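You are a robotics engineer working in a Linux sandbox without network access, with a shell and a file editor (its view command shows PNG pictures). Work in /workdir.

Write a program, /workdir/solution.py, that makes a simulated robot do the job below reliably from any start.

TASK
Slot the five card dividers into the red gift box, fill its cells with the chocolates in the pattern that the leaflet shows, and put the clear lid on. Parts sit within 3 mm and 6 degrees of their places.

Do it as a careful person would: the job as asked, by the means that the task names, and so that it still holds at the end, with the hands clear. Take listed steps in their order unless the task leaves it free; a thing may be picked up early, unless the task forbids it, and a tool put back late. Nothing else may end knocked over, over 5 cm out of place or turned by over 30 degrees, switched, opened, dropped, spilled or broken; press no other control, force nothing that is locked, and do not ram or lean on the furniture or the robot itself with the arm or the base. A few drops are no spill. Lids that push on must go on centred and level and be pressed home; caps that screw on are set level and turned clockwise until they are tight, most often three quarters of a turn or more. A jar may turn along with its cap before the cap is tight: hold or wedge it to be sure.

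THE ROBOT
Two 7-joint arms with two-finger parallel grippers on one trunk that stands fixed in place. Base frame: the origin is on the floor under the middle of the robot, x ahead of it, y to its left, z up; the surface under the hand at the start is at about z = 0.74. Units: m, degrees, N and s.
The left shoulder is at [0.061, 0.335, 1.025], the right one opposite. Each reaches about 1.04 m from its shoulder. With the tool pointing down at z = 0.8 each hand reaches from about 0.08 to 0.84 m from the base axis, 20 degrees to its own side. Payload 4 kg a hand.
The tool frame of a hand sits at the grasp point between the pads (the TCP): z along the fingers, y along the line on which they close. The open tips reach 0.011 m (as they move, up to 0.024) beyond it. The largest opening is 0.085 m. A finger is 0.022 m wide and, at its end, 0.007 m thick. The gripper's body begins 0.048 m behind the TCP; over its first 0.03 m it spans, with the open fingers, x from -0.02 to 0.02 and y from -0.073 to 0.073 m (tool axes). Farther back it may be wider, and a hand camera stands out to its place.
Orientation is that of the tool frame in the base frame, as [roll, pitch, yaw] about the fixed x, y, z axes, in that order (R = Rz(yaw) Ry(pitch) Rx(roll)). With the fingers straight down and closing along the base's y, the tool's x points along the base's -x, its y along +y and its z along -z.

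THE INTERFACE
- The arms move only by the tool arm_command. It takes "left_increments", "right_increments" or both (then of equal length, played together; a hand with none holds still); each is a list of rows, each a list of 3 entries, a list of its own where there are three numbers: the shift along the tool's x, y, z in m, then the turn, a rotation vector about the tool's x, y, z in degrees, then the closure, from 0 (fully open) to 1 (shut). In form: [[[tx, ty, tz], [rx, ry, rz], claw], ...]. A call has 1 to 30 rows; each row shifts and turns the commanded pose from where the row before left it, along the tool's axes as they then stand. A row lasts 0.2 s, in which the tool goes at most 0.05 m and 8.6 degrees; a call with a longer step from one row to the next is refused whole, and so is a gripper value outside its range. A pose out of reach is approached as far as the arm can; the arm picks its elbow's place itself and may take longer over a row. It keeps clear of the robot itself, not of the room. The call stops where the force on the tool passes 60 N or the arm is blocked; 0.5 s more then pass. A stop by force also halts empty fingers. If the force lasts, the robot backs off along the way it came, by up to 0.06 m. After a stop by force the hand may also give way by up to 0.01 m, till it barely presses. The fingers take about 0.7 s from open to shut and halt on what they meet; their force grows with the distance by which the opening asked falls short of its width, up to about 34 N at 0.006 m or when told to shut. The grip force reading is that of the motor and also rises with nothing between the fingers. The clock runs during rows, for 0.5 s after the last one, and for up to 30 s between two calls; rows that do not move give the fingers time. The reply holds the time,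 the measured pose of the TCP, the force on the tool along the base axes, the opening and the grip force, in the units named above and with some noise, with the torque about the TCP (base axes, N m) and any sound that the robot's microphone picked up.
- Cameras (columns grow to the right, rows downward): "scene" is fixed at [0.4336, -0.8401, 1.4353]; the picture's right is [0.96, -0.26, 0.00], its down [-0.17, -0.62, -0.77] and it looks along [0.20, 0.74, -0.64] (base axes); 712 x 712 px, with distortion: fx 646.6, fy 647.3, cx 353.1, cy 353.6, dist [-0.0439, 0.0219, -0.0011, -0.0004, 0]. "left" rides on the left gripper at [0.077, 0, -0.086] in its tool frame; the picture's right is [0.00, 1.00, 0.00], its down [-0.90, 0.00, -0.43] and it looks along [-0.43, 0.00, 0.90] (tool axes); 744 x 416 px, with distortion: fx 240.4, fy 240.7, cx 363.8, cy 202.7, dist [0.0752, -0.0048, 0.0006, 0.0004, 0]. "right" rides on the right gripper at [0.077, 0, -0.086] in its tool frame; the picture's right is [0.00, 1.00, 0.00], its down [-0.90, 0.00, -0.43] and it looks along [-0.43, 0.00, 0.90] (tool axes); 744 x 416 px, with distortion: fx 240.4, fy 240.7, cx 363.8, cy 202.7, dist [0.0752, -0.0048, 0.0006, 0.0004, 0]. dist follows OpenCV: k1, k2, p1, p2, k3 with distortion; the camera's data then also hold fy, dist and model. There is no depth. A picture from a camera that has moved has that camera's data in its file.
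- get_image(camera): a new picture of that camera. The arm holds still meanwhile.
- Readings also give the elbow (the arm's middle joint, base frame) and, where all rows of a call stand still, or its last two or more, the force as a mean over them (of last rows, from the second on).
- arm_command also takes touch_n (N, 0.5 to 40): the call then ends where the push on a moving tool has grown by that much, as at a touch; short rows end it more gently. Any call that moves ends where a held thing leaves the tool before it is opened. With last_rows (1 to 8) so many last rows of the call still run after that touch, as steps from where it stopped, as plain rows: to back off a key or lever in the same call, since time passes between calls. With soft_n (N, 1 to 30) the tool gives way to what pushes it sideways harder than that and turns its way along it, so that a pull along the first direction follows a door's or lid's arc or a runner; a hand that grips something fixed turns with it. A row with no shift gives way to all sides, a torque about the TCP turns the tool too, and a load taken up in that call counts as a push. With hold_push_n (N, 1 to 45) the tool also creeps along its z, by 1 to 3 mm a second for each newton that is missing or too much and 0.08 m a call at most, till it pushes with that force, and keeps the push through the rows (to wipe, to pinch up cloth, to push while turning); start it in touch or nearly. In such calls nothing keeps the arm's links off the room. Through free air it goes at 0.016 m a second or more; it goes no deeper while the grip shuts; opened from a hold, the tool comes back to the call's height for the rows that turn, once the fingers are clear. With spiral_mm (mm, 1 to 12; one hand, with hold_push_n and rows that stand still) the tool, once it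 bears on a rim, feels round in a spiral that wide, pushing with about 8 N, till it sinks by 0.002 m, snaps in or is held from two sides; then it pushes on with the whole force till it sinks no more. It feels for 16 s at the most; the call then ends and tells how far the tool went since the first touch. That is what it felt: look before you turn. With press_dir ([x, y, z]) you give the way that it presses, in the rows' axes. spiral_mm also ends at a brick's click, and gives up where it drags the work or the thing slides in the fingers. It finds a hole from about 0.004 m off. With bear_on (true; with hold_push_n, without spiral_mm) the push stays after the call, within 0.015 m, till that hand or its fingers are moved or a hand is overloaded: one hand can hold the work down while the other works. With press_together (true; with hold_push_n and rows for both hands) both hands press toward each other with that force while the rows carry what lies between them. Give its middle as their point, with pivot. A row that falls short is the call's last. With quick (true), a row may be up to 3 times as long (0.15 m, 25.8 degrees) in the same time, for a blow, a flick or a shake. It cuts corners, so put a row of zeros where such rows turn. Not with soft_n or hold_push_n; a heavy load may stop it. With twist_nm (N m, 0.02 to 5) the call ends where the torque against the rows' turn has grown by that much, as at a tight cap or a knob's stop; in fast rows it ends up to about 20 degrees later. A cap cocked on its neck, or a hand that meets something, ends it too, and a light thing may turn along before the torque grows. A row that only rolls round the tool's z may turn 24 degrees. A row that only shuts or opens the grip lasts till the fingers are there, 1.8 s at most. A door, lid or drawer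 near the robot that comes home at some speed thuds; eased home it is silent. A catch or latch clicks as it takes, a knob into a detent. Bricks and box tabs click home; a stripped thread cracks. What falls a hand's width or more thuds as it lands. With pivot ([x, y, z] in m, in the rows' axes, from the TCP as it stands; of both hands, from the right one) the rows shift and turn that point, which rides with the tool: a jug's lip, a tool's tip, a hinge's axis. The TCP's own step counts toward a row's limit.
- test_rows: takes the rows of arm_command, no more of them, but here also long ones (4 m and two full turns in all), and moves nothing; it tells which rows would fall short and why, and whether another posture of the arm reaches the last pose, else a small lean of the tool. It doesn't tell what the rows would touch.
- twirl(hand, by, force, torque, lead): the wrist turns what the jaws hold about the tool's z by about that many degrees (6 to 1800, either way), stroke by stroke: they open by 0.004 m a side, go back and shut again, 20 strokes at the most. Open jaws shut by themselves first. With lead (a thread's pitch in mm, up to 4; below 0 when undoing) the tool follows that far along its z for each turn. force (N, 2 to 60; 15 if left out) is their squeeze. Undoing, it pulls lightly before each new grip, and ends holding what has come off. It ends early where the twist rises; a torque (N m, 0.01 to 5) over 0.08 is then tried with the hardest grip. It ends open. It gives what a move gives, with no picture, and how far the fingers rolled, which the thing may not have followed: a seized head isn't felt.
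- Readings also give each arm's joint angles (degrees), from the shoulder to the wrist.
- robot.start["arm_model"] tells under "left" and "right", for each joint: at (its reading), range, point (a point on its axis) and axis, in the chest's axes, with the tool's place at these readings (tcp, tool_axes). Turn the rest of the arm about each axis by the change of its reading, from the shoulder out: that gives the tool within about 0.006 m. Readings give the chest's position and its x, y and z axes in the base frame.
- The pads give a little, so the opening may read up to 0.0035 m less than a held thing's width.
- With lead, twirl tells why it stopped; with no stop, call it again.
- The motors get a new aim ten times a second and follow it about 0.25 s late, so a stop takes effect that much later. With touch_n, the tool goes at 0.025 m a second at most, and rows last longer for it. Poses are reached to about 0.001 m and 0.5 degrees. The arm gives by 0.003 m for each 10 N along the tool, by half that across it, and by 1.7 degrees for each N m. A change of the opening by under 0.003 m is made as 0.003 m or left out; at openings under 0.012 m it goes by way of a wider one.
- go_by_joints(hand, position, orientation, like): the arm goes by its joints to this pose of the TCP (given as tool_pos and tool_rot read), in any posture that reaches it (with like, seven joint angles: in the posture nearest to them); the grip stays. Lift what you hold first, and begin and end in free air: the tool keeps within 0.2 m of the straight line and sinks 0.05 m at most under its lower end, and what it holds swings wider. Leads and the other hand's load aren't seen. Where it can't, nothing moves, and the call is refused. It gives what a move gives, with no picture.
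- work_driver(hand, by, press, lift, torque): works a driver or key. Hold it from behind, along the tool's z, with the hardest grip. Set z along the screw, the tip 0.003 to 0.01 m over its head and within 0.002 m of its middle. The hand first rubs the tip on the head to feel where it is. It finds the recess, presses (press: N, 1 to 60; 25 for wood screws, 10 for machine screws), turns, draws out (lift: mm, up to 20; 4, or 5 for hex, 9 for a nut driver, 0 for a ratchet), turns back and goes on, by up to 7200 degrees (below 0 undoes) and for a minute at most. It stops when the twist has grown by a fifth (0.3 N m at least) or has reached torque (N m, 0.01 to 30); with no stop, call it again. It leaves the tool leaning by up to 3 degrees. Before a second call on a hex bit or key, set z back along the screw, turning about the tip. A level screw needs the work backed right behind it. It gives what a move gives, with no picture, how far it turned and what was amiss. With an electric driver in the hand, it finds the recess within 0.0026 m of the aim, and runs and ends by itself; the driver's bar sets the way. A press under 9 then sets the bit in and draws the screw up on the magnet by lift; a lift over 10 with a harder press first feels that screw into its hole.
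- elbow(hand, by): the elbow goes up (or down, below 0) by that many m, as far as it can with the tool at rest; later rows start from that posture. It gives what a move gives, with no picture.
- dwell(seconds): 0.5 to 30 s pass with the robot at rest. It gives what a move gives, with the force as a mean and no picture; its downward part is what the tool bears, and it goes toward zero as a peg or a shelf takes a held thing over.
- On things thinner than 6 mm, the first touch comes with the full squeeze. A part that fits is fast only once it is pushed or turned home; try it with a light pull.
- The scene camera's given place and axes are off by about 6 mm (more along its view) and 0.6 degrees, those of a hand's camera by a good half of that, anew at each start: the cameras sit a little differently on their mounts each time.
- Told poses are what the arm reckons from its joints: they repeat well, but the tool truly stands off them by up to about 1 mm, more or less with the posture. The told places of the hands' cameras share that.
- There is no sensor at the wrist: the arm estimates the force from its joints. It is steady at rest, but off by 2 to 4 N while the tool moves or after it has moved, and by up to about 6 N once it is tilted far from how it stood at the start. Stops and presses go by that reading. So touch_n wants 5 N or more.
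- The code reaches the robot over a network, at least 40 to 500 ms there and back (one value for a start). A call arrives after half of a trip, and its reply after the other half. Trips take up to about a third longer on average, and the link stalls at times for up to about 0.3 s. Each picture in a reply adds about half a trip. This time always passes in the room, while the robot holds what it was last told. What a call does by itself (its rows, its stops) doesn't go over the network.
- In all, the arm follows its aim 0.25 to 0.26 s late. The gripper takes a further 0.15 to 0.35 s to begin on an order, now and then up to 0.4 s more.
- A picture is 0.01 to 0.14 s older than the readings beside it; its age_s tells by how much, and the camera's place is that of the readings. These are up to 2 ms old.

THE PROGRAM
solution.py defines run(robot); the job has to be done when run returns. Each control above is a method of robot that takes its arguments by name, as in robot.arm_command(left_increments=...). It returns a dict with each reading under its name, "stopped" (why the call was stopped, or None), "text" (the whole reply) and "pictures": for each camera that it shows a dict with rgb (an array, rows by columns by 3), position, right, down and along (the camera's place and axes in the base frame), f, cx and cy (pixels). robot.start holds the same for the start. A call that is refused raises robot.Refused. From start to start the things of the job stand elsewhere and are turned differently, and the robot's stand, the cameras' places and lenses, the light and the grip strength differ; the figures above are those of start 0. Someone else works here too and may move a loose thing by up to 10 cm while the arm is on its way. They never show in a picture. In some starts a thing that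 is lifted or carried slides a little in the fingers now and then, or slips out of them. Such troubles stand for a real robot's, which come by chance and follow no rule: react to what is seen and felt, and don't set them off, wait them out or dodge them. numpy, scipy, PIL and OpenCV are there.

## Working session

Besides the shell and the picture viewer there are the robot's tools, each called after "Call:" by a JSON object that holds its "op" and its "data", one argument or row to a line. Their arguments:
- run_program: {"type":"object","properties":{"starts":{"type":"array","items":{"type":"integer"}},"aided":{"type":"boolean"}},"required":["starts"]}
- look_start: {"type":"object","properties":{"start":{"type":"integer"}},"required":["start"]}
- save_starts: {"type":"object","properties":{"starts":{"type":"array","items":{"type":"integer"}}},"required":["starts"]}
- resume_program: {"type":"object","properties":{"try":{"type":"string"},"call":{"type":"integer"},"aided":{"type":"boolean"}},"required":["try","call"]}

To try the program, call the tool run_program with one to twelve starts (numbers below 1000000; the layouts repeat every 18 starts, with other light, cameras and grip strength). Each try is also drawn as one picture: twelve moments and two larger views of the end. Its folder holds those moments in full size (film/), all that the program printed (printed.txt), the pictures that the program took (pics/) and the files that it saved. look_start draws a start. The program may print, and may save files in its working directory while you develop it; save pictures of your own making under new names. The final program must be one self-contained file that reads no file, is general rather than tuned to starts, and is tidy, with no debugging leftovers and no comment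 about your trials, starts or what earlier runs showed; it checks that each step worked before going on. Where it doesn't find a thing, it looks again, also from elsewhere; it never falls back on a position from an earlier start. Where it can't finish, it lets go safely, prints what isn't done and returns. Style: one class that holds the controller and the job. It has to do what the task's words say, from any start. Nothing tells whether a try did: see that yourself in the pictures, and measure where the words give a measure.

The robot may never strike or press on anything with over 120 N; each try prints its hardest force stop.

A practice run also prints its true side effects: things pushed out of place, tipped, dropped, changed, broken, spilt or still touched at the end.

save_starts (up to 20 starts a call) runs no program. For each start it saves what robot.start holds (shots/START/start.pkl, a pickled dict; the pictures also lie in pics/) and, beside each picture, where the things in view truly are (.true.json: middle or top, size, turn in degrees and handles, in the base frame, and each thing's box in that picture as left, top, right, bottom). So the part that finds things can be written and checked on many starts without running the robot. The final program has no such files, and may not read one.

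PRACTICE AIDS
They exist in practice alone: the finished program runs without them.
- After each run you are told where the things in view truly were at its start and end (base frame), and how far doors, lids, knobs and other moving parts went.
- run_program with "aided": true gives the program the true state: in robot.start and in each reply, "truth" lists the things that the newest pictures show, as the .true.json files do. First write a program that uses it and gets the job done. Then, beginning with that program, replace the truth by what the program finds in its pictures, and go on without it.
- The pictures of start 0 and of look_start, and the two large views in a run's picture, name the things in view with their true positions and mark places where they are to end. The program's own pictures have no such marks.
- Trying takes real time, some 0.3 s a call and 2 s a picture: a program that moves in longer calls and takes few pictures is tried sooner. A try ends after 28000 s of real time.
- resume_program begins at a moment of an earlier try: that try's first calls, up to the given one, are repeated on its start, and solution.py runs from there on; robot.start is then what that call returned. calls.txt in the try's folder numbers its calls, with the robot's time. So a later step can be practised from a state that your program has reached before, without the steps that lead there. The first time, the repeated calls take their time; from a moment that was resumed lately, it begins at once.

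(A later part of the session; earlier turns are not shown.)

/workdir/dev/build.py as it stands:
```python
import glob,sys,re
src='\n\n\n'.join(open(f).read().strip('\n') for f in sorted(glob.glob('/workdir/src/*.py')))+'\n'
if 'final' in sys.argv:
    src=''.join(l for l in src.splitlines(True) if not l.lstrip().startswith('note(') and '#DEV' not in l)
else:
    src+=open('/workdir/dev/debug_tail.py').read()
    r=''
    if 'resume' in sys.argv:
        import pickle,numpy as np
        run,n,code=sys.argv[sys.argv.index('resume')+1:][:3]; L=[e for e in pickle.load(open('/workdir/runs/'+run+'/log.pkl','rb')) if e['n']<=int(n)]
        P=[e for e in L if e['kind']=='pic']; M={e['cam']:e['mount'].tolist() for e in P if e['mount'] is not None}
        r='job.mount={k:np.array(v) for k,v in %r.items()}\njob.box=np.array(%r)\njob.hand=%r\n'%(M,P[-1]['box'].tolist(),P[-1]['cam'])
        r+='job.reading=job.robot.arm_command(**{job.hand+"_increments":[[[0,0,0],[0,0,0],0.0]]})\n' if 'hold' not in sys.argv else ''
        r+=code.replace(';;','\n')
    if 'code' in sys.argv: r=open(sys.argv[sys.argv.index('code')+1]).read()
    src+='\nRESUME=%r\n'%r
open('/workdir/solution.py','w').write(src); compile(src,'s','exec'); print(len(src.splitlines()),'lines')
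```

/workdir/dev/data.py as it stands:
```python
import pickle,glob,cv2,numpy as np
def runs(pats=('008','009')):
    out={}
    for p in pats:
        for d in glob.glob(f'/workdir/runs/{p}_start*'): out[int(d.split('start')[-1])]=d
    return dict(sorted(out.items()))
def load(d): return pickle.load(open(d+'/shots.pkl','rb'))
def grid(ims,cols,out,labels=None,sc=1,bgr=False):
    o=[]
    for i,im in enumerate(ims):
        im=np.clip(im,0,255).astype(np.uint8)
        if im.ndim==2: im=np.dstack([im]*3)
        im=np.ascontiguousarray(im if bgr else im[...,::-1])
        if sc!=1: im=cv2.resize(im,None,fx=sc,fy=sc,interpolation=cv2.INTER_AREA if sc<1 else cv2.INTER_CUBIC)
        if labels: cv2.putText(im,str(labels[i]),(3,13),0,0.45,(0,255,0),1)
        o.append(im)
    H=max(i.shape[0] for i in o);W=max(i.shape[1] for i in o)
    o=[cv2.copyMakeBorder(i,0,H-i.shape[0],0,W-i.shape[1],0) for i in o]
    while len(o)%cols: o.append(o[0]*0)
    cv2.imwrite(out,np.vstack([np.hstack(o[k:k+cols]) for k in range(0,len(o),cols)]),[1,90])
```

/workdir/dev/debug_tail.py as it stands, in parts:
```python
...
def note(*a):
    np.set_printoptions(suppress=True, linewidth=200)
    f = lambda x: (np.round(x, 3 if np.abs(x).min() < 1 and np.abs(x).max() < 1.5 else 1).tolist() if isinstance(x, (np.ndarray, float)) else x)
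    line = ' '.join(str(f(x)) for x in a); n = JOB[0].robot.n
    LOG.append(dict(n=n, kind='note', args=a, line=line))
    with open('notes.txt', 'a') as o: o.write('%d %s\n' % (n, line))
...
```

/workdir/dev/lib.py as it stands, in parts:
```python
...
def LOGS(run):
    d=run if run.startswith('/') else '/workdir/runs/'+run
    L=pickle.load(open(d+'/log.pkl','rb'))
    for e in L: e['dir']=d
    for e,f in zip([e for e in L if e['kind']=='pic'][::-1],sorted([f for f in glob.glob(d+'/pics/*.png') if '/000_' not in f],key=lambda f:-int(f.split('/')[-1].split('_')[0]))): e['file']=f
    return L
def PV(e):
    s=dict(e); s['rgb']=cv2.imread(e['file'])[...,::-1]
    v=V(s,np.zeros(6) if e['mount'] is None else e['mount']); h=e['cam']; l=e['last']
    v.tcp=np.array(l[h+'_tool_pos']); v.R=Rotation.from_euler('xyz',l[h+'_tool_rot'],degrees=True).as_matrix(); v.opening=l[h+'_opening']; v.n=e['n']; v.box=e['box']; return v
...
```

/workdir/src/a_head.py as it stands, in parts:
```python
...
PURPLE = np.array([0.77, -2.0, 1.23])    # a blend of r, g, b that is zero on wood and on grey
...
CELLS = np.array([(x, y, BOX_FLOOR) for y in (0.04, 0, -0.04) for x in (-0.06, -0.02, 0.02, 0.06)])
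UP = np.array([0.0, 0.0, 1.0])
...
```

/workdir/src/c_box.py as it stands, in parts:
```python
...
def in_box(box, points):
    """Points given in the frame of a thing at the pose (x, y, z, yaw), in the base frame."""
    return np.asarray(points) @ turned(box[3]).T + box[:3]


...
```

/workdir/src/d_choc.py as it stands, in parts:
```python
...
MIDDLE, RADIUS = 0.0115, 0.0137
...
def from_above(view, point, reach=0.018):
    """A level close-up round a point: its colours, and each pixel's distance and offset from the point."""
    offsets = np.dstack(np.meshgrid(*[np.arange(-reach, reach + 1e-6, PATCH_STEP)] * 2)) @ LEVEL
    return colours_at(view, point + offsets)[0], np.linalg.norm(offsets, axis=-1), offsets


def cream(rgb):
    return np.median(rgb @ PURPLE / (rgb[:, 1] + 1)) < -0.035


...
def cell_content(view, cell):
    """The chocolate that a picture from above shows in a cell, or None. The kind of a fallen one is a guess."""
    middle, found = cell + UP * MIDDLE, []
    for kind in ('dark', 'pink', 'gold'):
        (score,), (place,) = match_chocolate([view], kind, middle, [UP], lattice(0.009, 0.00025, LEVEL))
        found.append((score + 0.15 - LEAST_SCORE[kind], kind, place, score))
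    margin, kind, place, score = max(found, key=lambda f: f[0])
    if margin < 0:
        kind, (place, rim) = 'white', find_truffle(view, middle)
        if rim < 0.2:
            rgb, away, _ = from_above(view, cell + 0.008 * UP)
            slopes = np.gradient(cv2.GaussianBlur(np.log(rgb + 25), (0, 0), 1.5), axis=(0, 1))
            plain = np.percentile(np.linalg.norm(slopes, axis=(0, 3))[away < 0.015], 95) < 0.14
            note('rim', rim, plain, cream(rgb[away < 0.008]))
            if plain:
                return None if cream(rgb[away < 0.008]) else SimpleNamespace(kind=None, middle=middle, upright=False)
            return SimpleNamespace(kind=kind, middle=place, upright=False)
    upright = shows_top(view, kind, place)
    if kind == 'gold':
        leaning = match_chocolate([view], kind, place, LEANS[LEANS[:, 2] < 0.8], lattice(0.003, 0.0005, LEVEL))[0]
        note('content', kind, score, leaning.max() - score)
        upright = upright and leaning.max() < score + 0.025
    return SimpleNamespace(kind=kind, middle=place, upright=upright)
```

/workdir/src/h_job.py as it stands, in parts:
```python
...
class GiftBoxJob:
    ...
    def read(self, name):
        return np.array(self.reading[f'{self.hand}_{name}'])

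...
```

View /workdir/v/a.jpg

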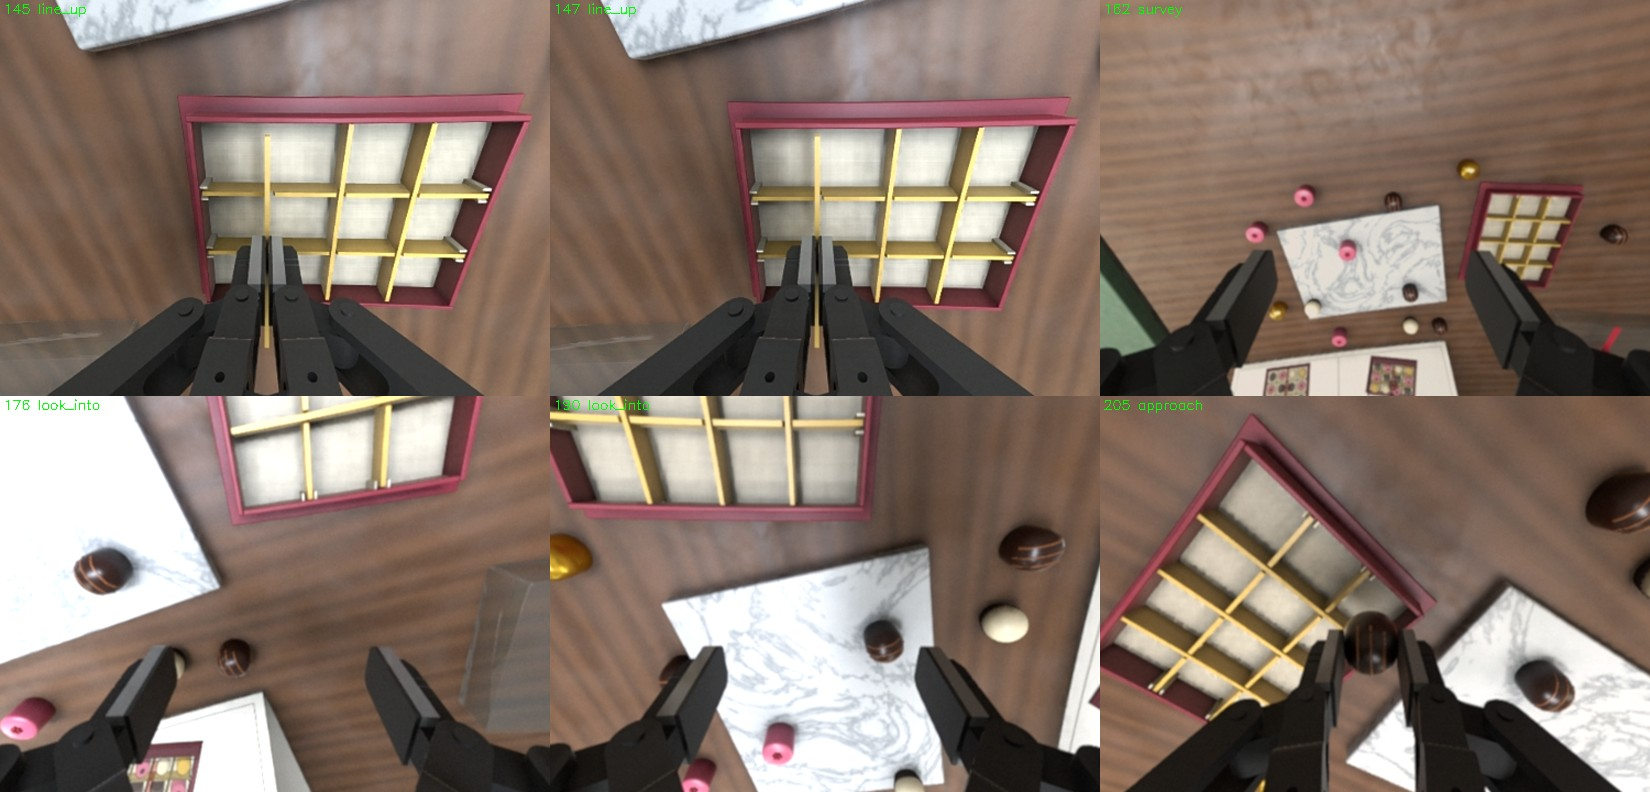

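```bash
cd /workdir/dev && sed -n '/^def cream/,/^def /p' ../src/d_choc.py; grep -n "cream" ../src/*.py; grep -c " rim .* True False" ../runs/*/notes.txt | grep -v ":0"; cat > ev_cream.py <<'E'
from lib import *
import os
rows=[]
for run in sorted(glob.glob('/workdir/runs/04[0-7]*')):
    if not os.path.exists(run+'/log.pkl'): continue
    L=LOGS(run); last=None; pend=None
    for e in L:
        if e['kind']=='pic': last=e
        if e['kind']=='note' and e['args'][0]=='rim' and e['args'][2]: pend=e
        if e['kind']=='note' and e['args'][0]=='cell' and pend is not None:
            if 'file' in last:
                v=PV(last); cell=in_box(v.box,CELLS[e['args'][1]])
                rgb,away,_=from_above(v,cell+0.008*UP); c=rgb[away<0.008]
                rows.append((run[14:],v.n,bool(pend['args'][3]),float(np.median(c@PURPLE/(c[:,1]+1))),*np.median(c,0)))
            pend=None
pickle.dump(rows,open('/tmp/cream.pkl','wb'))
m=np.array([r[3] for r in rows]); print(len(m),np.percentile(m,[0,5,50,95,99,100]).round(3))
for r in rows:
    if r[3]>-0.043 or not r[2]: print(r[0],r[1],r[2],np.round(r[3:],3))
E
time python ev_cream.py
```

```text
def cream(rgb):
    return np.median(rgb @ PURPLE / (rgb[:, 1] + 1)) < -0.035


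def shows_top(view, kind, middle):
../src/b_view.py:97:        return ramp(rgb @ [0.47, -2.0, 1.69], -15, -55)    # zero on wood and on the box's cream floor
../src/d_choc.py:151:def cream(rgb):
../src/d_choc.py:165:        return cream(rgb[inner]) and np.median(light[inner]) - np.percentile(light[inner], 3) < 0.6
../src/d_choc.py:199:    """A white truffle on the cream floor, by its dark rim: its middle and how distinct the rim is."""
../src/d_choc.py:221:            note('rim', rim, plain, cream(rgb[away < 0.008]))
../src/d_choc.py:223:                return None if cream(rgb[away < 0.008]) else SimpleNamespace(kind=None, middle=middle, upright=False)
../runs/037_start138/notes.txt:1
../runs/038_start132/notes.txt:16
../runs/038_start143/notes.txt:1
../runs/040_start144/notes.txt:1
../runs/040_start145/notes.txt:1
../runs/040_start147/notes.txt:1
../runs/041_start144/notes.txt:1
../runs/041_start147/notes.txt:1
../runs/047_start2041/notes.txt:1
565 [-0.15  -0.118 -0.084 -0.05  -0.035  0.107]
040_start144 646 False [ 0.106 80.335 71.719 73.511]
040_start145 870 True [ -0.038 205.157 202.806 195.222]
040_start145 921 True [ -0.041 195.753 193.357 185.512]
040_start145 1125 False [  0.033 226.996 233.169 244.545]
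040_start145 2054 True [ -0.035 211.607 215.479 211.735]
040_start147 450 False [  0.087 112.393 106.473 110.742]
041_start144 598 False [ 0.081 79.44  72.296 72.396]
041_start147 425 False [ 0.107 87.798 80.238 82.82 ]
043_start147 374 True [ -0.041 234.715 229.228 218.535]
045_start2015 394 True [ -0.037 207.962 204.811 196.642]
046_start2027 154 True [ -0.037 233.233 222.917 209.63 ]
046_start2028 162 True [ -0.039 260.14  256.634 246.001]
047_start2041 176 False [ -0.033 262.388 260.224 251.814]
real	0m11.680s
user	0m11.480s
sys	0m0.274s
```

```bash
cd /workdir && python - <<'E'
p='src/d_choc.py'; s=open(p).read()
s=s.replace("""def cream(rgb):
    return np.median(rgb @ PURPLE / (rgb[:, 1] + 1)) < -0.035
""","""def creaminess(rgb):
    return -np.median(rgb @ PURPLE / (rgb[:, 1] + 1))
""")
s=s.replace("return cream(rgb[inner]) and np.median","return creaminess(rgb[inner]) > 0.035 and np.median")
s=s.replace("note('rim', rim, plain, cream(rgb[away < 0.008]))","note('rim', rim, plain, creaminess(rgb[away < 0.008]) > 0)")
s=s.replace("""            if plain:
                return None if cream(rgb[away < 0.008]) else SimpleNamespace(kind=None, middle=middle, upright=False)
            return SimpleNamespace(kind=kind, middle=place, upright=False)
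""","""            if plain and creaminess(rgb[away < 0.008]) > 0:
                return None
            return SimpleNamespace(kind=None if plain else kind, middle=middle if plain else place, upright=False)
""")
open(p,'w').write(s)
E
cat src/d_choc.py; awk 'length>120 && !/note\(/' src/*.py
```

```text
# ---------------------------------------------------------------- chocolates

def dome(radius, shoulder, top, squareness=2.0):
    """A profile of (radius, height) pairs in mm: an upright side, rounded off from the shoulder on."""
    t = np.linspace(0, np.pi / 2, 7)
    rounded = np.clip([np.cos(t), np.sin(t)], 0, 1) ** (2 / squareness)
    return [(radius, 0), *zip(radius * rounded[0], shoulder + (top - shoulder) * rounded[1])]


def lathe(profile):
    """The points of a turned profile, about the middle of a chocolate."""
    return np.array([heading(a) * r + UP * h for r, h in profile for a in range(0, 360, 15)]) / 1e3 - UP * MIDDLE


MIDDLE, RADIUS = 0.0115, 0.0137
PROFILE = {'dark': dome(13.7, 12, 23.5), 'gold': dome(13.1, 13, 23, 2.6),
           'pink': [(13.6, 0), (13.6, 18.5), (12, 20.3)], 'white': [(13, 8.5)] + dome(13.3, 11, 24.2)[1:]}
BODY = {kind: lathe(profile) for kind, profile in PROFILE.items()}
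BERRY = lathe([(4.2, 20.3), (3, 22)])
FOOT = {kind: lathe([(11, 0), (13.4, 8.5)] if kind == 'white' else PROFILE[kind][:1]) for kind in PROFILE}
TRUST = {'dark': (0.4, 8, 4, 14), 'pink': (1, 4, 3, 0), 'white': (1, 4, 0, 13), 'gold': (1, 4, 0, 0)}
LEAST_SCORE = {'dark': 0.44, 'pink': 0.75, 'white': 0.2, 'gold': 0.65}
LEAST_GAIN = {'dark': 0.075, 'pink': 0.06, 'white': 0.09, 'gold': 0.035}    # by which a lean must beat upright
PATCH_STEP = 0.0005
LEANS = np.array([heading(a) * np.sin(t) + UP * np.cos(t) for t in np.radians(np.arange(0, 181, 15))
                  for a in np.linspace(0, 360, max(1, int(24 * np.sin(t))), endpoint=False)])


def girth(kind, height):
    """A chocolate's radius at this height over its foot."""
    radii, heights = np.transpose(PROFILE[kind]) / 1e3
    return np.interp(height, heights, radii)


def rough_chocolates(views):
    """Everything in these pictures that may be a chocolate, the likeliest first."""
    span = np.arange(-13, 14) * PLAN_STEP
    away = np.hypot(*np.meshgrid(span, span))
    found = []
    for view, kind in product(views, BODY):
        plan, seen = plan_of([view], kind, TABLE + 0.017)
        core, ring = (cv2.filter2D(np.dstack([plan, seen]), -1, np.float32(share(mask)))
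                      for mask in (away < 0.011, abs(away - 0.023) < 0.003))
        score = (core[..., 0] - 2 * ring[..., 0]) * (ring[..., 1] > 0.75) * (core[..., 1] > 0.95)
        peaks = (score > 0.35) & (score == cv2.dilate(score, np.ones((13, 13))))
        for row, col in np.argwhere(peaks):
            weights = plan[max(row - 9, 0):row + 10, max(col - 9, 0):col + 10]
            places = PLAN[max(row - 9, 0):row + 10, max(col - 9, 0):col + 10]
            middle = np.append(np.tensordot(weights, places, 2) / weights.sum(), TABLE + 0.017)
            found.append(SimpleNamespace(kind=kind, middle=middle, score=score[row, col] * unit(view.eye - middle)[2]))
    kept = []
    for spot in sorted(found, key=lambda spot: -spot.score):
        if all(np.linalg.norm(spot.middle - other.middle) > 0.022 for other in kept):
            kept.append(spot)
    return kept


def disc(size):
    return cv2.getStructuringElement(cv2.MORPH_ELLIPSE, (size, size))


def filled(mask):
    """The convex hull of the mask's biggest piece."""
    pieces = cv2.findContours(np.uint8(mask), cv2.RETR_EXTERNAL, cv2.CHAIN_APPROX_SIMPLE)[0]
    hull = np.zeros(mask.shape, np.float32)
    return cv2.fillConvexPoly(hull, cv2.convexHull(max(pieces, key=cv2.contourArea)), 1) if pieces else hull


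def stripes(rgb):
    """How much each pixel is part of a thin orange line."""
    return cv2.morphologyEx(rgb, cv2.MORPH_TOPHAT, disc(7)) @ [1, 0, -1]


def chocolate_patch(view, kind, middle, reach):
    """A square-on close-up round a point: evidence for a chocolate's body, outline and topping."""
    sight = unit(middle - view.eye)
    across = unit(np.cross(view.axes[:, 1], sight))
    axes = np.column_stack([across, np.cross(sight, across), sight])
    half = 40 + round(reach / PATCH_STEP)
    grid = np.dstack(np.meshgrid(*[np.arange(-half, half + 1) * PATCH_STEP] * 2))
    rgb, clear = colours_at(view, middle + grid @ axes[:, :2].T)
    topping = (likeness(rgb, 'berry') - 0.15) * (kind == 'pink')
    if kind == 'dark':
        lines = stripes(rgb)
        topping = ramp(lines, 6, max(16, 0.6 * lines.max())) - 0.06
        rgb = cv2.morphologyEx(rgb, cv2.MORPH_OPEN, disc(9))
    body = likeness(rgb, kind)
    if kind == 'white':
        body = np.maximum(body, filled(body > 0.5) * ramp(rgb[..., 1], 120, 140))
    else:
        body = np.maximum(body, cv2.erode(filled(body > 0.5), disc(7)) * (kind != 'pink'))

    smooth = cv2.GaussianBlur(np.log(rgb + 25), (0, 0), 1.0)
    outward = unit(grid + 1e-9)
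    slope = np.gradient(smooth, axis=1) * outward[..., :1] + np.gradient(smooth, axis=0) * outward[..., 1:]
    edge, rise = (ridge / np.maximum(cv2.dilate(ridge, np.ones((7, 7))), 0.08) - 0.4
                  for ridge in (np.linalg.norm(slope, axis=-1), np.maximum(slope.sum(-1), 0)))
    evidence = np.dstack([2 * body - 1, rise if kind == 'dark' else edge, topping, edge]) * clear[..., None]
    return np.float32(evidence * TRUST[kind]), axes, np.linalg.norm(middle - view.eye)


def chocolate_stencil(kind, axis, axes, distance):
    """What that evidence should be for a chocolate whose top points along axis."""
    side = unit(np.cross(axis, [1.0, 0.013, 0.007]))
    turn = np.column_stack([side, np.cross(axis, side), axis]).T @ axes
    facing = -turn[2, 2]

    def drawn(part):
        q = part @ turn
        hull = cv2.convexHull(np.int32((q[:, :2] / (1 + q[:, 2:] / distance) / PATCH_STEP * 0.985 + 40) * 16))
        return cv2.fillConvexPoly(np.zeros((81, 81), np.float32), hull, 1, shift=4)

    body, foot = drawn(BODY[kind]), drawn(FOOT[kind]) * (facing < (0 if kind == 'white' else -0.75))
    if kind == 'white':
        body *= 1 - foot
    outline, rim = np.hypot(*np.gradient(body)), np.hypot(*np.gradient(foot))
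    if kind == 'dark':
        x, y = np.meshgrid(*[np.arange(-40, 41) * PATCH_STEP / RADIUS] * 2)
        normal = np.dstack([x, y, -np.sqrt(np.maximum(1 - x * x - y * y, 0))])
        topping = body * (ramp(normal @ turn[2], 0.3, 0.6) - 0.5)
        body, outline = body * (1 - foot / 2), outline * (rim == 0)    # its foot may glare
    else:
        topping = drawn(BERRY) * (facing > 0.05)
    return np.float32(np.dstack([body, outline, topping, rim]) / (np.pi * (RADIUS / PATCH_STEP) ** 2))


def match_chocolate(views, kind, middle, leans, shifts):
    """The best score and middle for each lean, among the shifts of the given middle."""
    reach = np.linalg.norm(shifts, axis=1).max() + PATCH_STEP
    scores = np.tile(-np.float64((middle + shifts)[:, 2] < TABLE + 0.008), (len(leans), 1))
    for view in views:
        evidence, axes, distance = chocolate_patch(view, kind, middle, reach)
        pixels = (shifts @ axes[:, :2] / PATCH_STEP + (len(evidence) - 81) / 2)[:, None]
        for row, axis in zip(scores, leans):
            answer = cv2.matchTemplate(evidence, chocolate_stencil(kind, axis, axes, distance), cv2.TM_CCORR)
            row += sample(answer, pixels)[:, 0] / len(views)
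    return scores.max(1), middle + shifts[scores.argmax(1)]


def lattice(reach, step, axes=np.eye(3)):
    span = np.arange(-round(reach / step), round(reach / step) + 1) * step
    return np.array(list(product(span, repeat=len(axes)))) @ axes


def from_above(view, point, reach=0.018):
    """A level close-up round a point: its colours, and each pixel's distance and offset from the point."""
    offsets = np.dstack(np.meshgrid(*[np.arange(-reach, reach + 1e-6, PATCH_STEP)] * 2)) @ LEVEL
    return colours_at(view, point + offsets)[0], np.linalg.norm(offsets, axis=-1), offsets


def creaminess(rgb):
    return -np.median(rgb @ PURPLE / (rgb[:, 1] + 1))


def shows_top(view, kind, middle):
    """Whether a picture from above shows the top of an upright chocolate of this kind."""
    rgb, away, offsets = from_above(view, middle + 0.009 * UP)
    light, inner = np.log(rgb[..., 1] + 10), away < 0.0093
    if kind == 'dark':    # stripes on every side of the middle
        halves = [inner & (offsets @ heading(a) > 0.001) for a in range(0, 360, 45)]
        return min(np.percentile(stripes(rgb)[half], 90) for half in halves) > 4
    if kind == 'pink':    # a berry in the middle
        return np.median(light[abs(away - 0.008) < 0.002]) - np.median(light[away < 0.0035]) > 0.45
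    if kind == 'white':    # none of its brown cup
        return creaminess(rgb[inner]) > 0.035 and np.median(light[inner]) - np.percentile(light[inner], 3) < 0.6
    return np.mean(rgb[inner, 1] > 220) < 0.6    # only the flat foot of the foil glares all over


def ground_share(view, middle, kind):
    """How much of the table round a chocolate looks like this kind of thing."""
    rgb, away, _ = from_above(view, np.append(middle[:2], TABLE), 0.027)
    return np.mean((likeness(rgb, kind) * rgb.any(-1))[abs(away - 0.026) < 0.001])


def is_chocolate(view, fit):
    """Whether a fit is good, and neither the lid's red bow nor a piece of something bigger that is dark."""
    rgb, away, _ = from_above(view, fit.middle)
    bow = likeness(rgb[away < 0.01], 'berry').mean() > 0.6
    gap = fit.score < 0.6 and ground_share(view, fit.middle, 'dark') > 0.2
    return fit.score > LEAST_SCORE[fit.kind] and not bow and not gap


def fit_chocolate(views, kind, middle):
    """The middle, axis and score of a chocolate that several pictures show near this point."""
    for reach, step in ((0.014, 0.001), (0.004, 0.0005)):
        middle = match_chocolate(views, kind, middle, [UP], lattice(reach, step))[1][0]
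    aloft = middle[2] > TABLE + MIDDLE + 0.006 and ground_share(views[0], middle, 'wood') > 0.8
    top = shows_top(views[0], kind, middle) and not aloft    # a foot that is turned up passes for a whole one aloft
    leans = LEANS if top else LEANS[LEANS[:, 2] < (0.1 if aloft else 0.9)]
    scores, middles = match_chocolate(views, kind, middle, leans, lattice(0.005, 0.0005) * (1 if top else 2.4))
    best = np.argmax(scores)
    leans = np.vstack([UP, unit(leans[best] + lattice(0.15, 0.15))])
    scores, middles = match_chocolate(views, kind, middles[best], leans, lattice(0.003, 0.00025))
    best = 0 if top and scores.max() < scores[0] + LEAST_GAIN[kind] else 1 + np.argmax(scores[1:])
    return SimpleNamespace(kind=kind, middle=middles[best], axis=leans[best], score=scores[best])


def find_truffle(view, middle):
    """A white truffle on the cream floor, by its dark rim: its middle and how distinct the rim is."""
    shifts = lattice(0.008, 0.0005, LEVEL)
    rings = np.array([[heading(a) * r for a in range(0, 360, 10)] for r in (0.0115, 0.0133, 0.0141)])
    light = np.log(colours_at(view, middle + shifts[:, None, None] + rings)[0].sum(-1) + 10)
    fall = np.clip(light[:, 0] - light[:, 1:].min(1), -0.1, 0.35)
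    weights = np.exp(60 * fall.mean(1))
    return middle + weights @ shifts / weights.sum(), np.percentile(fall[weights.argmax()], 30)


def cell_content(view, cell):
    """The chocolate that a picture from above shows in a cell, or None. The kind of a fallen one is a guess."""
    middle, found = cell + UP * MIDDLE, []
    for kind in ('dark', 'pink', 'gold'):
        (score,), (place,) = match_chocolate([view], kind, middle, [UP], lattice(0.009, 0.00025, LEVEL))
        found.append((score + 0.15 - LEAST_SCORE[kind], kind, place, score))
    margin, kind, place, score = max(found, key=lambda f: f[0])
    if margin < 0:
        kind, (place, rim) = 'white', find_truffle(view, middle)
        if rim < 0.2:
            rgb, away, _ = from_above(view, cell + 0.008 * UP)
            slopes = np.gradient(cv2.GaussianBlur(np.log(rgb + 25), (0, 0), 1.5), axis=(0, 1))
            plain = np.percentile(np.linalg.norm(slopes, axis=(0, 3))[away < 0.015], 95) < 0.14
            note('rim', rim, plain, creaminess(rgb[away < 0.008]) > 0)
            if plain and creaminess(rgb[away < 0.008]) > 0:
                return None
            return SimpleNamespace(kind=None if plain else kind, middle=middle if plain else place, upright=False)
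    upright = shows_top(view, kind, place)
    if kind == 'gold':
        leaning = match_chocolate([view], kind, place, LEANS[LEANS[:, 2] < 0.8], lattice(0.003, 0.0005, LEVEL))[0]
        note('content', kind, score, leaning.max() - score)
        upright = upright and leaning.max() < score + 0.025
    return SimpleNamespace(kind=kind, middle=place, upright=upright)
```

```bash
cd /workdir/dev && cat > ev_cream2.py <<'E'
from lib import *
import os
rows=[]
for run in sorted(glob.glob('/workdir/runs/0[34]*')):
    if not os.path.exists(run+'/log.pkl'): continue
    L=LOGS(run); last=None; ex=[]
    for e in L:
        if e['kind']=='pic':
            last=e
            if e['tag']=='examine': ex.append(e)
        if e['kind']!='note': continue
        a=e['args']
        try:
            if a[0]=='cell' and a[3] is not None and a[3][0]=='white' and 'file' in last:
                v=PV(last); b=v.box; mid=in_box(b,CELLS[a[1]]+[*(np.array(a[4])/1e3),MIDDLE]); up=bool(a[3][1]); where='cell'
            elif a[0]=='examine' and a[1]=='white' and a[5]>0.2:
                v=PV(ex[-3]); mid=np.array(a[3])/1e3; up=a[4][2]>0.999; where='table'
            else: continue
        except Exception as x: continue
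        rgb,away,_=from_above(v,mid+0.009*UP); inner=away<0.0093; light=np.log(rgb[...,1]+10)
        rows.append((run[14:],v.n,where,up,creaminess(rgb[inner]),np.median(light[inner])-np.percentile(light[inner],3),*np.median(rgb[inner],0)))
pickle.dump(rows,open('/tmp/cream2.pkl','wb'))
for w in('cell','table'):
    m=np.array([r[4:6] for r in rows if r[2]==w and r[3]]); print(w,len(m)); print(np.percentile(m,[0,1,5,50,95,99,100],axis=0).round(3).T)
for r in rows:
    if (r[3] and (r[4]<0.07 or r[5]>0.45)) or (not r[3] and r[5]<0.6): print(*r[:4],np.round(r[4:],3))
E
time python ev_cream2.py
```

```text
cell 457
[[-0.064  0.05   0.103  0.143  0.166  0.18   0.184]
 [ 0.07   0.097  0.126  0.208  1.537  1.976  2.06 ]]
table 217
[[0.055 0.059 0.071 0.144 0.18  0.199 0.206]
 [0.007 0.066 0.078 0.153 0.296 0.516 0.658]]
033_start127 509 table False [-0.063  0.256 91.696 69.16  57.247]
034_start132 4100 cell True [  0.101   1.991 226.45  233.487 216.473]
034_start132 4127 cell True [  0.104   1.893 232.493 242.535 225.648]
034_start132 4142 cell True [  0.09    1.928 226.135 239.505 225.345]
034_start132 4157 cell True [  0.094   1.958 233.602 245.01  230.423]
034_start132 4172 cell True [  0.101   1.941 233.877 246.277 230.429]
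034_start132 4187 cell True [  0.098   1.931 234.656 246.041 231.017]
034_start132 4202 cell True [  0.107   1.932 235.803 246.847 228.814]
034_start132 4217 cell True [  0.086   1.899 236.644 245.896 230.968]
034_start132 5191 cell True [-0.064  0.46  75.084 53.915 42.852]
034_start132 6109 cell True [  0.069   1.976 215.406 224.779 210.559]
034_start132 6124 cell True [  0.102   2.06  229.188 236.91  219.283]
034_start132 6151 cell True [  0.124   2.014 227.393 240.818 221.979]
034_start132 6166 cell True [  0.107   1.955 230.53  240.564 222.789]
034_start132 6181 cell True [  0.094   1.993 233.21  242.855 227.346]
034_start132 6196 cell True [  0.11    1.97  233.117 243.9   226.37 ]
034_start132 6211 cell True [  0.104   1.976 233.201 242.793 225.479]
034_start132 6226 cell True [  0.096   1.943 227.758 241.401 226.342]
034_start132 8226 cell True [  0.093   1.763 222.25  226.042 208.344]
034_start132 8253 cell True [  0.108   1.756 223.918 230.186 212.222]
034_start132 8268 cell True [  0.108   1.724 226.112 232.287 213.845]
034_start132 8283 cell True [  0.111   1.719 227.585 233.763 214.624]
034_start132 8298 cell True [  0.117   1.68  226.047 234.831 216.579]
034_start132 8313 cell True [  0.1     1.714 227.41  234.2   218.   ]
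034_start132 8328 cell True [  0.118   1.672 228.036 236.179 217.212]
034_start132 8692 table True [  0.069   0.084 226.286 237.792 231.982]
034_start132 8900 table True [  0.055   0.084 228.032 237.85  233.577]
038_start132 853 table False [  0.077   0.448 170.231 158.833 149.254]
038_start132 869 table True [  0.057   0.199 194.252 193.64  184.437]
038_start132 930 table True [  0.069   0.113 225.991 223.11  208.873]
038_start132 943 table True [  0.084   0.462 226.146 229.963 200.834]
038_start132 955 table True [  0.078   0.492 184.199 183.065 168.255]
038_start132 961 table False [-0.034  0.346 87.809 67.603 57.868]
038_start132 1037 cell False [-0.  0.  0.  0.  0.]
038_start132 1049 cell False [-0.  0.  0.  0.  0.]
038_start132 1073 cell False [-0.  0.  0.  0.  0.]
038_start132 1170 cell False [-0.  0.  0.  0.  0.]
038_start132 1182 cell False [-0.  0.  0.  0.  0.]
038_start132 1420 table False [ 0.014  0.231 80.792 63.374 52.657]
038_start132 1546 cell False [-0.  0.  0.  0.  0.]
038_start132 1558 cell False [-0.  0.  0.  0.  0.]
038_start132 1570 cell False [-0.  0.  0.  0.  0.]
038_start132 1582 cell False [-0.  0.  0.  0.  0.]
038_start132 1691 cell False [-0.  0.  0.  0.  0.]
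038_start132 1703 cell False [-0.  0.  0.  0.  0.]
038_start132 1715 cell False [-0.  0.  0.  0.  0.]
038_start132 1727 cell False [-0.  0.  0.  0.  0.]
038_start132 1739 cell False [-0.  0.  0.  0.  0.]
038_start132 1751 cell False [-0.  0.  0.  0.  0.]
038_start132 1763 cell False [-0.  0.  0.  0.  0.]
038_start132 1811 table False [ 0.014  0.188 79.154 61.014 51.606]
038_start132 1849 table True [  0.06    0.516 174.309 164.213 156.043]
038_start132 1899 table True [  0.071   0.546 225.736 228.449 202.444]
038_start132 1911 table False [-0.029  0.205 90.277 69.295 59.666]
038_start132 1917 table True [  0.068   0.516 209.571 210.498 200.084]
038_start132 1993 cell False [-0.  0.  0.  0.  0.]
038_start132 2005 cell False [-0.  0.  0.  0.  0.]
038_start132 2029 cell False [-0.  0.  0.  0.  0.]
038_start132 2165 cell False [-0.  0.  0.  0.  0.]
038_start132 2177 cell False [-0.  0.  0.  0.  0.]
038_start132 2454 table False [ 0.06   0.506 95.689 85.326 66.951]
038_start132 2490 table False [-0.  0.  0.  0.  0.]
038_start132 2496 table False [-0.045  0.094 80.669 61.087 51.138]
038_start132 2521 table False [  0.074   0.339 216.714 214.965 201.29 ]
038_start140 1045 table False [-0.039  0.06  68.292 48.895 37.924]
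038_start142 274 cell False [ -0.011   0.396 126.538 119.071 118.038]
038_start142 304 cell False [  0.072   0.084 234.005 232.951 218.632]
038_start142 1213 cell False [  0.057   0.085 173.964 166.066 153.42 ]
038_start142 1224 cell True [  0.049   0.07  183.833 180.753 172.325]
038_start142 1235 cell False [  0.077   0.269 179.501 172.776 158.337]
038_start142 1246 cell False [  0.031   0.066 180.463 175.521 168.964]
038_start142 1257 cell False [  0.063   0.577 179.435 172.302 159.538]
038_start142 1267 cell True [  0.049   0.083 176.537 173.242 164.209]
038_start142 1277 cell False [  0.073   0.211 180.475 174.183 159.638]
038_start142 1298 cell False [  0.074   0.258 167.37  159.028 143.547]
038_start142 1310 cell False [  0.066   0.408 158.2   153.305 140.355]
038_start142 1321 cell False [  0.085   0.269 168.906 160.671 144.489]
038_start142 1331 cell False [  0.06    0.574 188.806 178.701 151.251]
038_start142 1367 cell False [  0.059   0.118 177.545 172.878 160.964]
038_start142 1376 cell False [  0.087   0.235 193.02  187.662 163.298]
038_start142 1387 cell False [  0.093   0.297 187.311 177.381 153.172]
038_start142 1397 cell False [  0.074   0.484 162.919 156.885 140.581]
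038_start142 1407 cell False [  0.092   0.301 182.656 175.772 155.058]
038_start142 1417 cell False [  0.09    0.249 194.3   189.926 170.94 ]
038_start142 1428 cell False [  0.099   0.309 187.046 178.616 154.076]
038_start142 1453 cell False [  0.096   0.362 195.929 189.291 159.915]
038_start142 1463 cell False [  0.091   0.365 210.994 204.786 178.122]
038_start142 1474 cell False [  0.097   0.453 199.316 192.482 162.07 ]
038_start142 1484 cell False [  0.131   0.47  213.432 209.47  174.681]
038_start142 1935 cell False [  0.084   0.077 149.348 146.022 133.858]
038_start142 1946 cell False [  0.056   0.079 180.284 177.854 168.231]
038_start142 1959 cell False [  0.057   0.057 192.832 187.907 176.044]
038_start142 1972 cell False [  0.039   0.094 181.762 179.03  171.397]
038_start142 1982 cell False [  0.055   0.109 192.261 187.688 176.375]
038_start142 1996 cell False [  0.066   0.09  180.942 178.487 167.486]
038_start142 2006 cell False [  0.067   0.361 180.835 176.556 164.451]
038_start142 2018 cell False [  0.082   0.177 212.093 210.652 195.026]
038_start142 2028 cell False [  0.046   0.382 237.758 235.938 225.373]
038_start142 2043 cell False [  0.084   0.241 205.617 203.153 187.685]
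038_start142 2056 cell False [  0.05    0.383 244.037 241.529 230.179]
038_start142 2068 cell False [  0.066   0.178 208.472 205.909 192.557]
038_start142 2078 cell False [  0.035   0.139 240.567 235.57  225.11 ]
038_start142 2089 cell False [  0.054   0.089 216.667 208.989 195.213]
038_start142 2100 cell False [  0.032   0.591 251.031 243.627 232.088]
038_start142 2113 cell False [  0.048   0.065 207.738 201.208 189.435]
038_start142 2144 cell False [  0.075   0.08  199.921 194.668 179.178]
038_start142 2156 cell False [  0.071   0.076 222.737 218.478 202.853]
038_start142 2167 cell False [  0.07    0.59  200.701 192.162 175.384]
038_start142 2177 cell False [  0.041   0.102 195.152 192.326 183.973]
038_start142 2198 cell False [  0.046   0.078 194.491 191.634 182.206]
038_start142 2670 cell False [  0.091   0.075 157.468 151.548 136.764]
038_start142 2682 cell False [  0.061   0.065 193.242 189.569 178.211]
038_start142 2692 cell False [  0.074   0.111 199.861 193.083 177.48 ]
038_start142 2702 cell False [  0.086   0.1   214.91  211.74  195.347]
038_start143 812 table False [  0.102   0.193 153.223 146.803 130.751]
040_start144 1312 table False [-0.061  0.418 73.071 54.201 45.27 ]
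040_start144 1358 table False [  0.168   0.31  284.022 267.305 221.619]
040_start144 1434 table False [  0.168   0.231 272.069 249.322 201.824]
040_start145 1138 table False [-0.044  0.121 79.239 57.206 45.785]
040_start145 2158 cell True [  0.125   0.565 201.26  194.042 169.866]
040_start145 2170 cell True [  0.135   0.592 202.406 196.215 171.457]
040_start145 2181 cell True [  0.134   0.531 201.745 195.525 170.453]
040_start145 2194 cell True [  0.136   0.572 201.879 195.809 170.961]
040_start145 2205 cell True [  0.149   0.606 199.498 194.174 167.418]
040_start149 519 table False [-0.045  0.102 79.003 59.847 49.785]
040_start149 1281 table False [-0.041  0.08  85.246 64.28  53.399]
041_start144 792 cell True [  0.151   1.307 261.761 252.013 215.776]
041_start144 1328 table False [-0.058  0.397 68.473 50.84  42.555]
041_start144 1539 cell True [  0.136   1.303 259.172 249.306 215.744]
041_start144 1584 cell True [  0.142   1.503 256.428 246.289 212.006]
041_start144 1843 table True [  0.067   0.152 233.203 220.355 199.21 ]
041_start144 1849 table False [  0.081   0.066 217.89  208.851 189.171]
041_start144 1880 table True [  0.059   0.097 253.536 232.809 208.461]
041_start144 1886 table False [  0.07    0.534 231.875 220.583 200.775]
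041_start144 2053 cell True [  0.149   1.411 295.602 282.172 237.584]
041_start145 371 table False [-0.03   0.114 79.373 57.255 45.571]
041_start145 1628 cell True [  0.044   0.157 210.861 216.667 212.525]
041_start145 1641 cell True [  0.052   0.199 203.2   206.823 200.007]
041_start145 1910 cell True [  0.064   0.229 215.313 219.047 209.248]
041_start145 1912 cell True [  0.051   0.15  204.447 208.298 201.721]
041_start146 587 cell False [-0.052  0.211 66.343 54.318 49.578]
041_start146 1240 cell False [-0.049  0.45  86.024 63.441 52.07 ]
041_start146 1260 table False [-0.053  0.067 69.459 49.498 39.11 ]
041_start146 1286 table False [-0.049  0.274 78.674 58.328 47.614]
041_start147 371 table False [-0.049  0.289 74.197 53.409 42.622]
041_start147 398 table False [-0.055  0.217 78.629 55.876 44.195]
041_start147 942 cell False [-0.002  0.244 97.883 73.345 62.031]
041_start147 953 cell False [-0.037  0.397 90.511 67.586 56.726]
041_start147 963 cell False [ 0.116  0.31  98.145 76.131 61.898]
041_start147 975 cell False [-0.047  0.37  84.78  62.231 51.386]
041_start147 985 cell False [-0.056  0.519 97.677 72.077 60.292]
041_start147 998 cell False [ -0.04    0.49  112.159  82.66   67.17 ]
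041_start147 1009 cell False [-0.054  0.511 95.25  70.19  58.555]
041_start147 1021 cell False [ -0.046   0.485 111.602  82.056  67.438]
041_start147 1033 cell False [ -0.067   0.492 134.258 100.214  86.304]
041_start147 1044 cell False [ -0.037   0.452 109.991  80.938  65.976]
041_start147 1648 cell False [-0.059  0.342 82.143 60.264 49.428]
041_start147 1658 cell False [-0.055  0.529 94.421 69.544 57.94 ]
041_start147 1668 cell False [ -0.07    0.476 116.658  83.015  67.325]
041_start147 1712 cell False [-0.049  0.38  83.809 61.049 49.8  ]
042_start144 184 table False [-0.056  0.106 67.469 46.921 36.359]
042_start144 211 cell False [-0.026  0.214 94.639 66.059 50.   ]
042_start145 193 cell False [  0.02    0.046 229.316 238.63  241.219]
042_start145 208 cell True [  0.154   0.552 200.102 188.181 157.215]
042_start145 223 cell False [ -0.027   0.013 223.278 227.544 235.107]
042_start145 483 table False [-0.03   0.125 78.667 57.321 45.632]
042_start145 504 cell False [-0.045  0.17  85.857 64.114 53.723]
043_start145 196 cell False [ -0.066   0.007 217.267 221.61  235.974]
043_start145 226 cell True [  0.036   0.074 229.852 238.021 236.878]
043_start145 499 table False [-0.045  0.12  78.968 56.5   45.013]
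043_start147 591 cell True [  0.16    0.886 264.198 257.029 217.568]
045_start2015 514 table True [  0.065   0.08  197.236 192.327 179.148]
045_start2016 551 table False [  0.137   0.168 214.934 201.94  171.893]
045_start2017 503 table False [-0.036  0.107 80.995 58.534 47.509]
047_start2024 526 table True [  0.105   0.658 182.829 176.548 156.305]
047_start2035 559 table False [-0.051  0.141 84.198 60.289 48.073]
real	0m22.709s
user	0m21.997s
sys	0m0.459s
```

```bash
cd /workdir && python dev/build.py
```

```text
1772 lines
```

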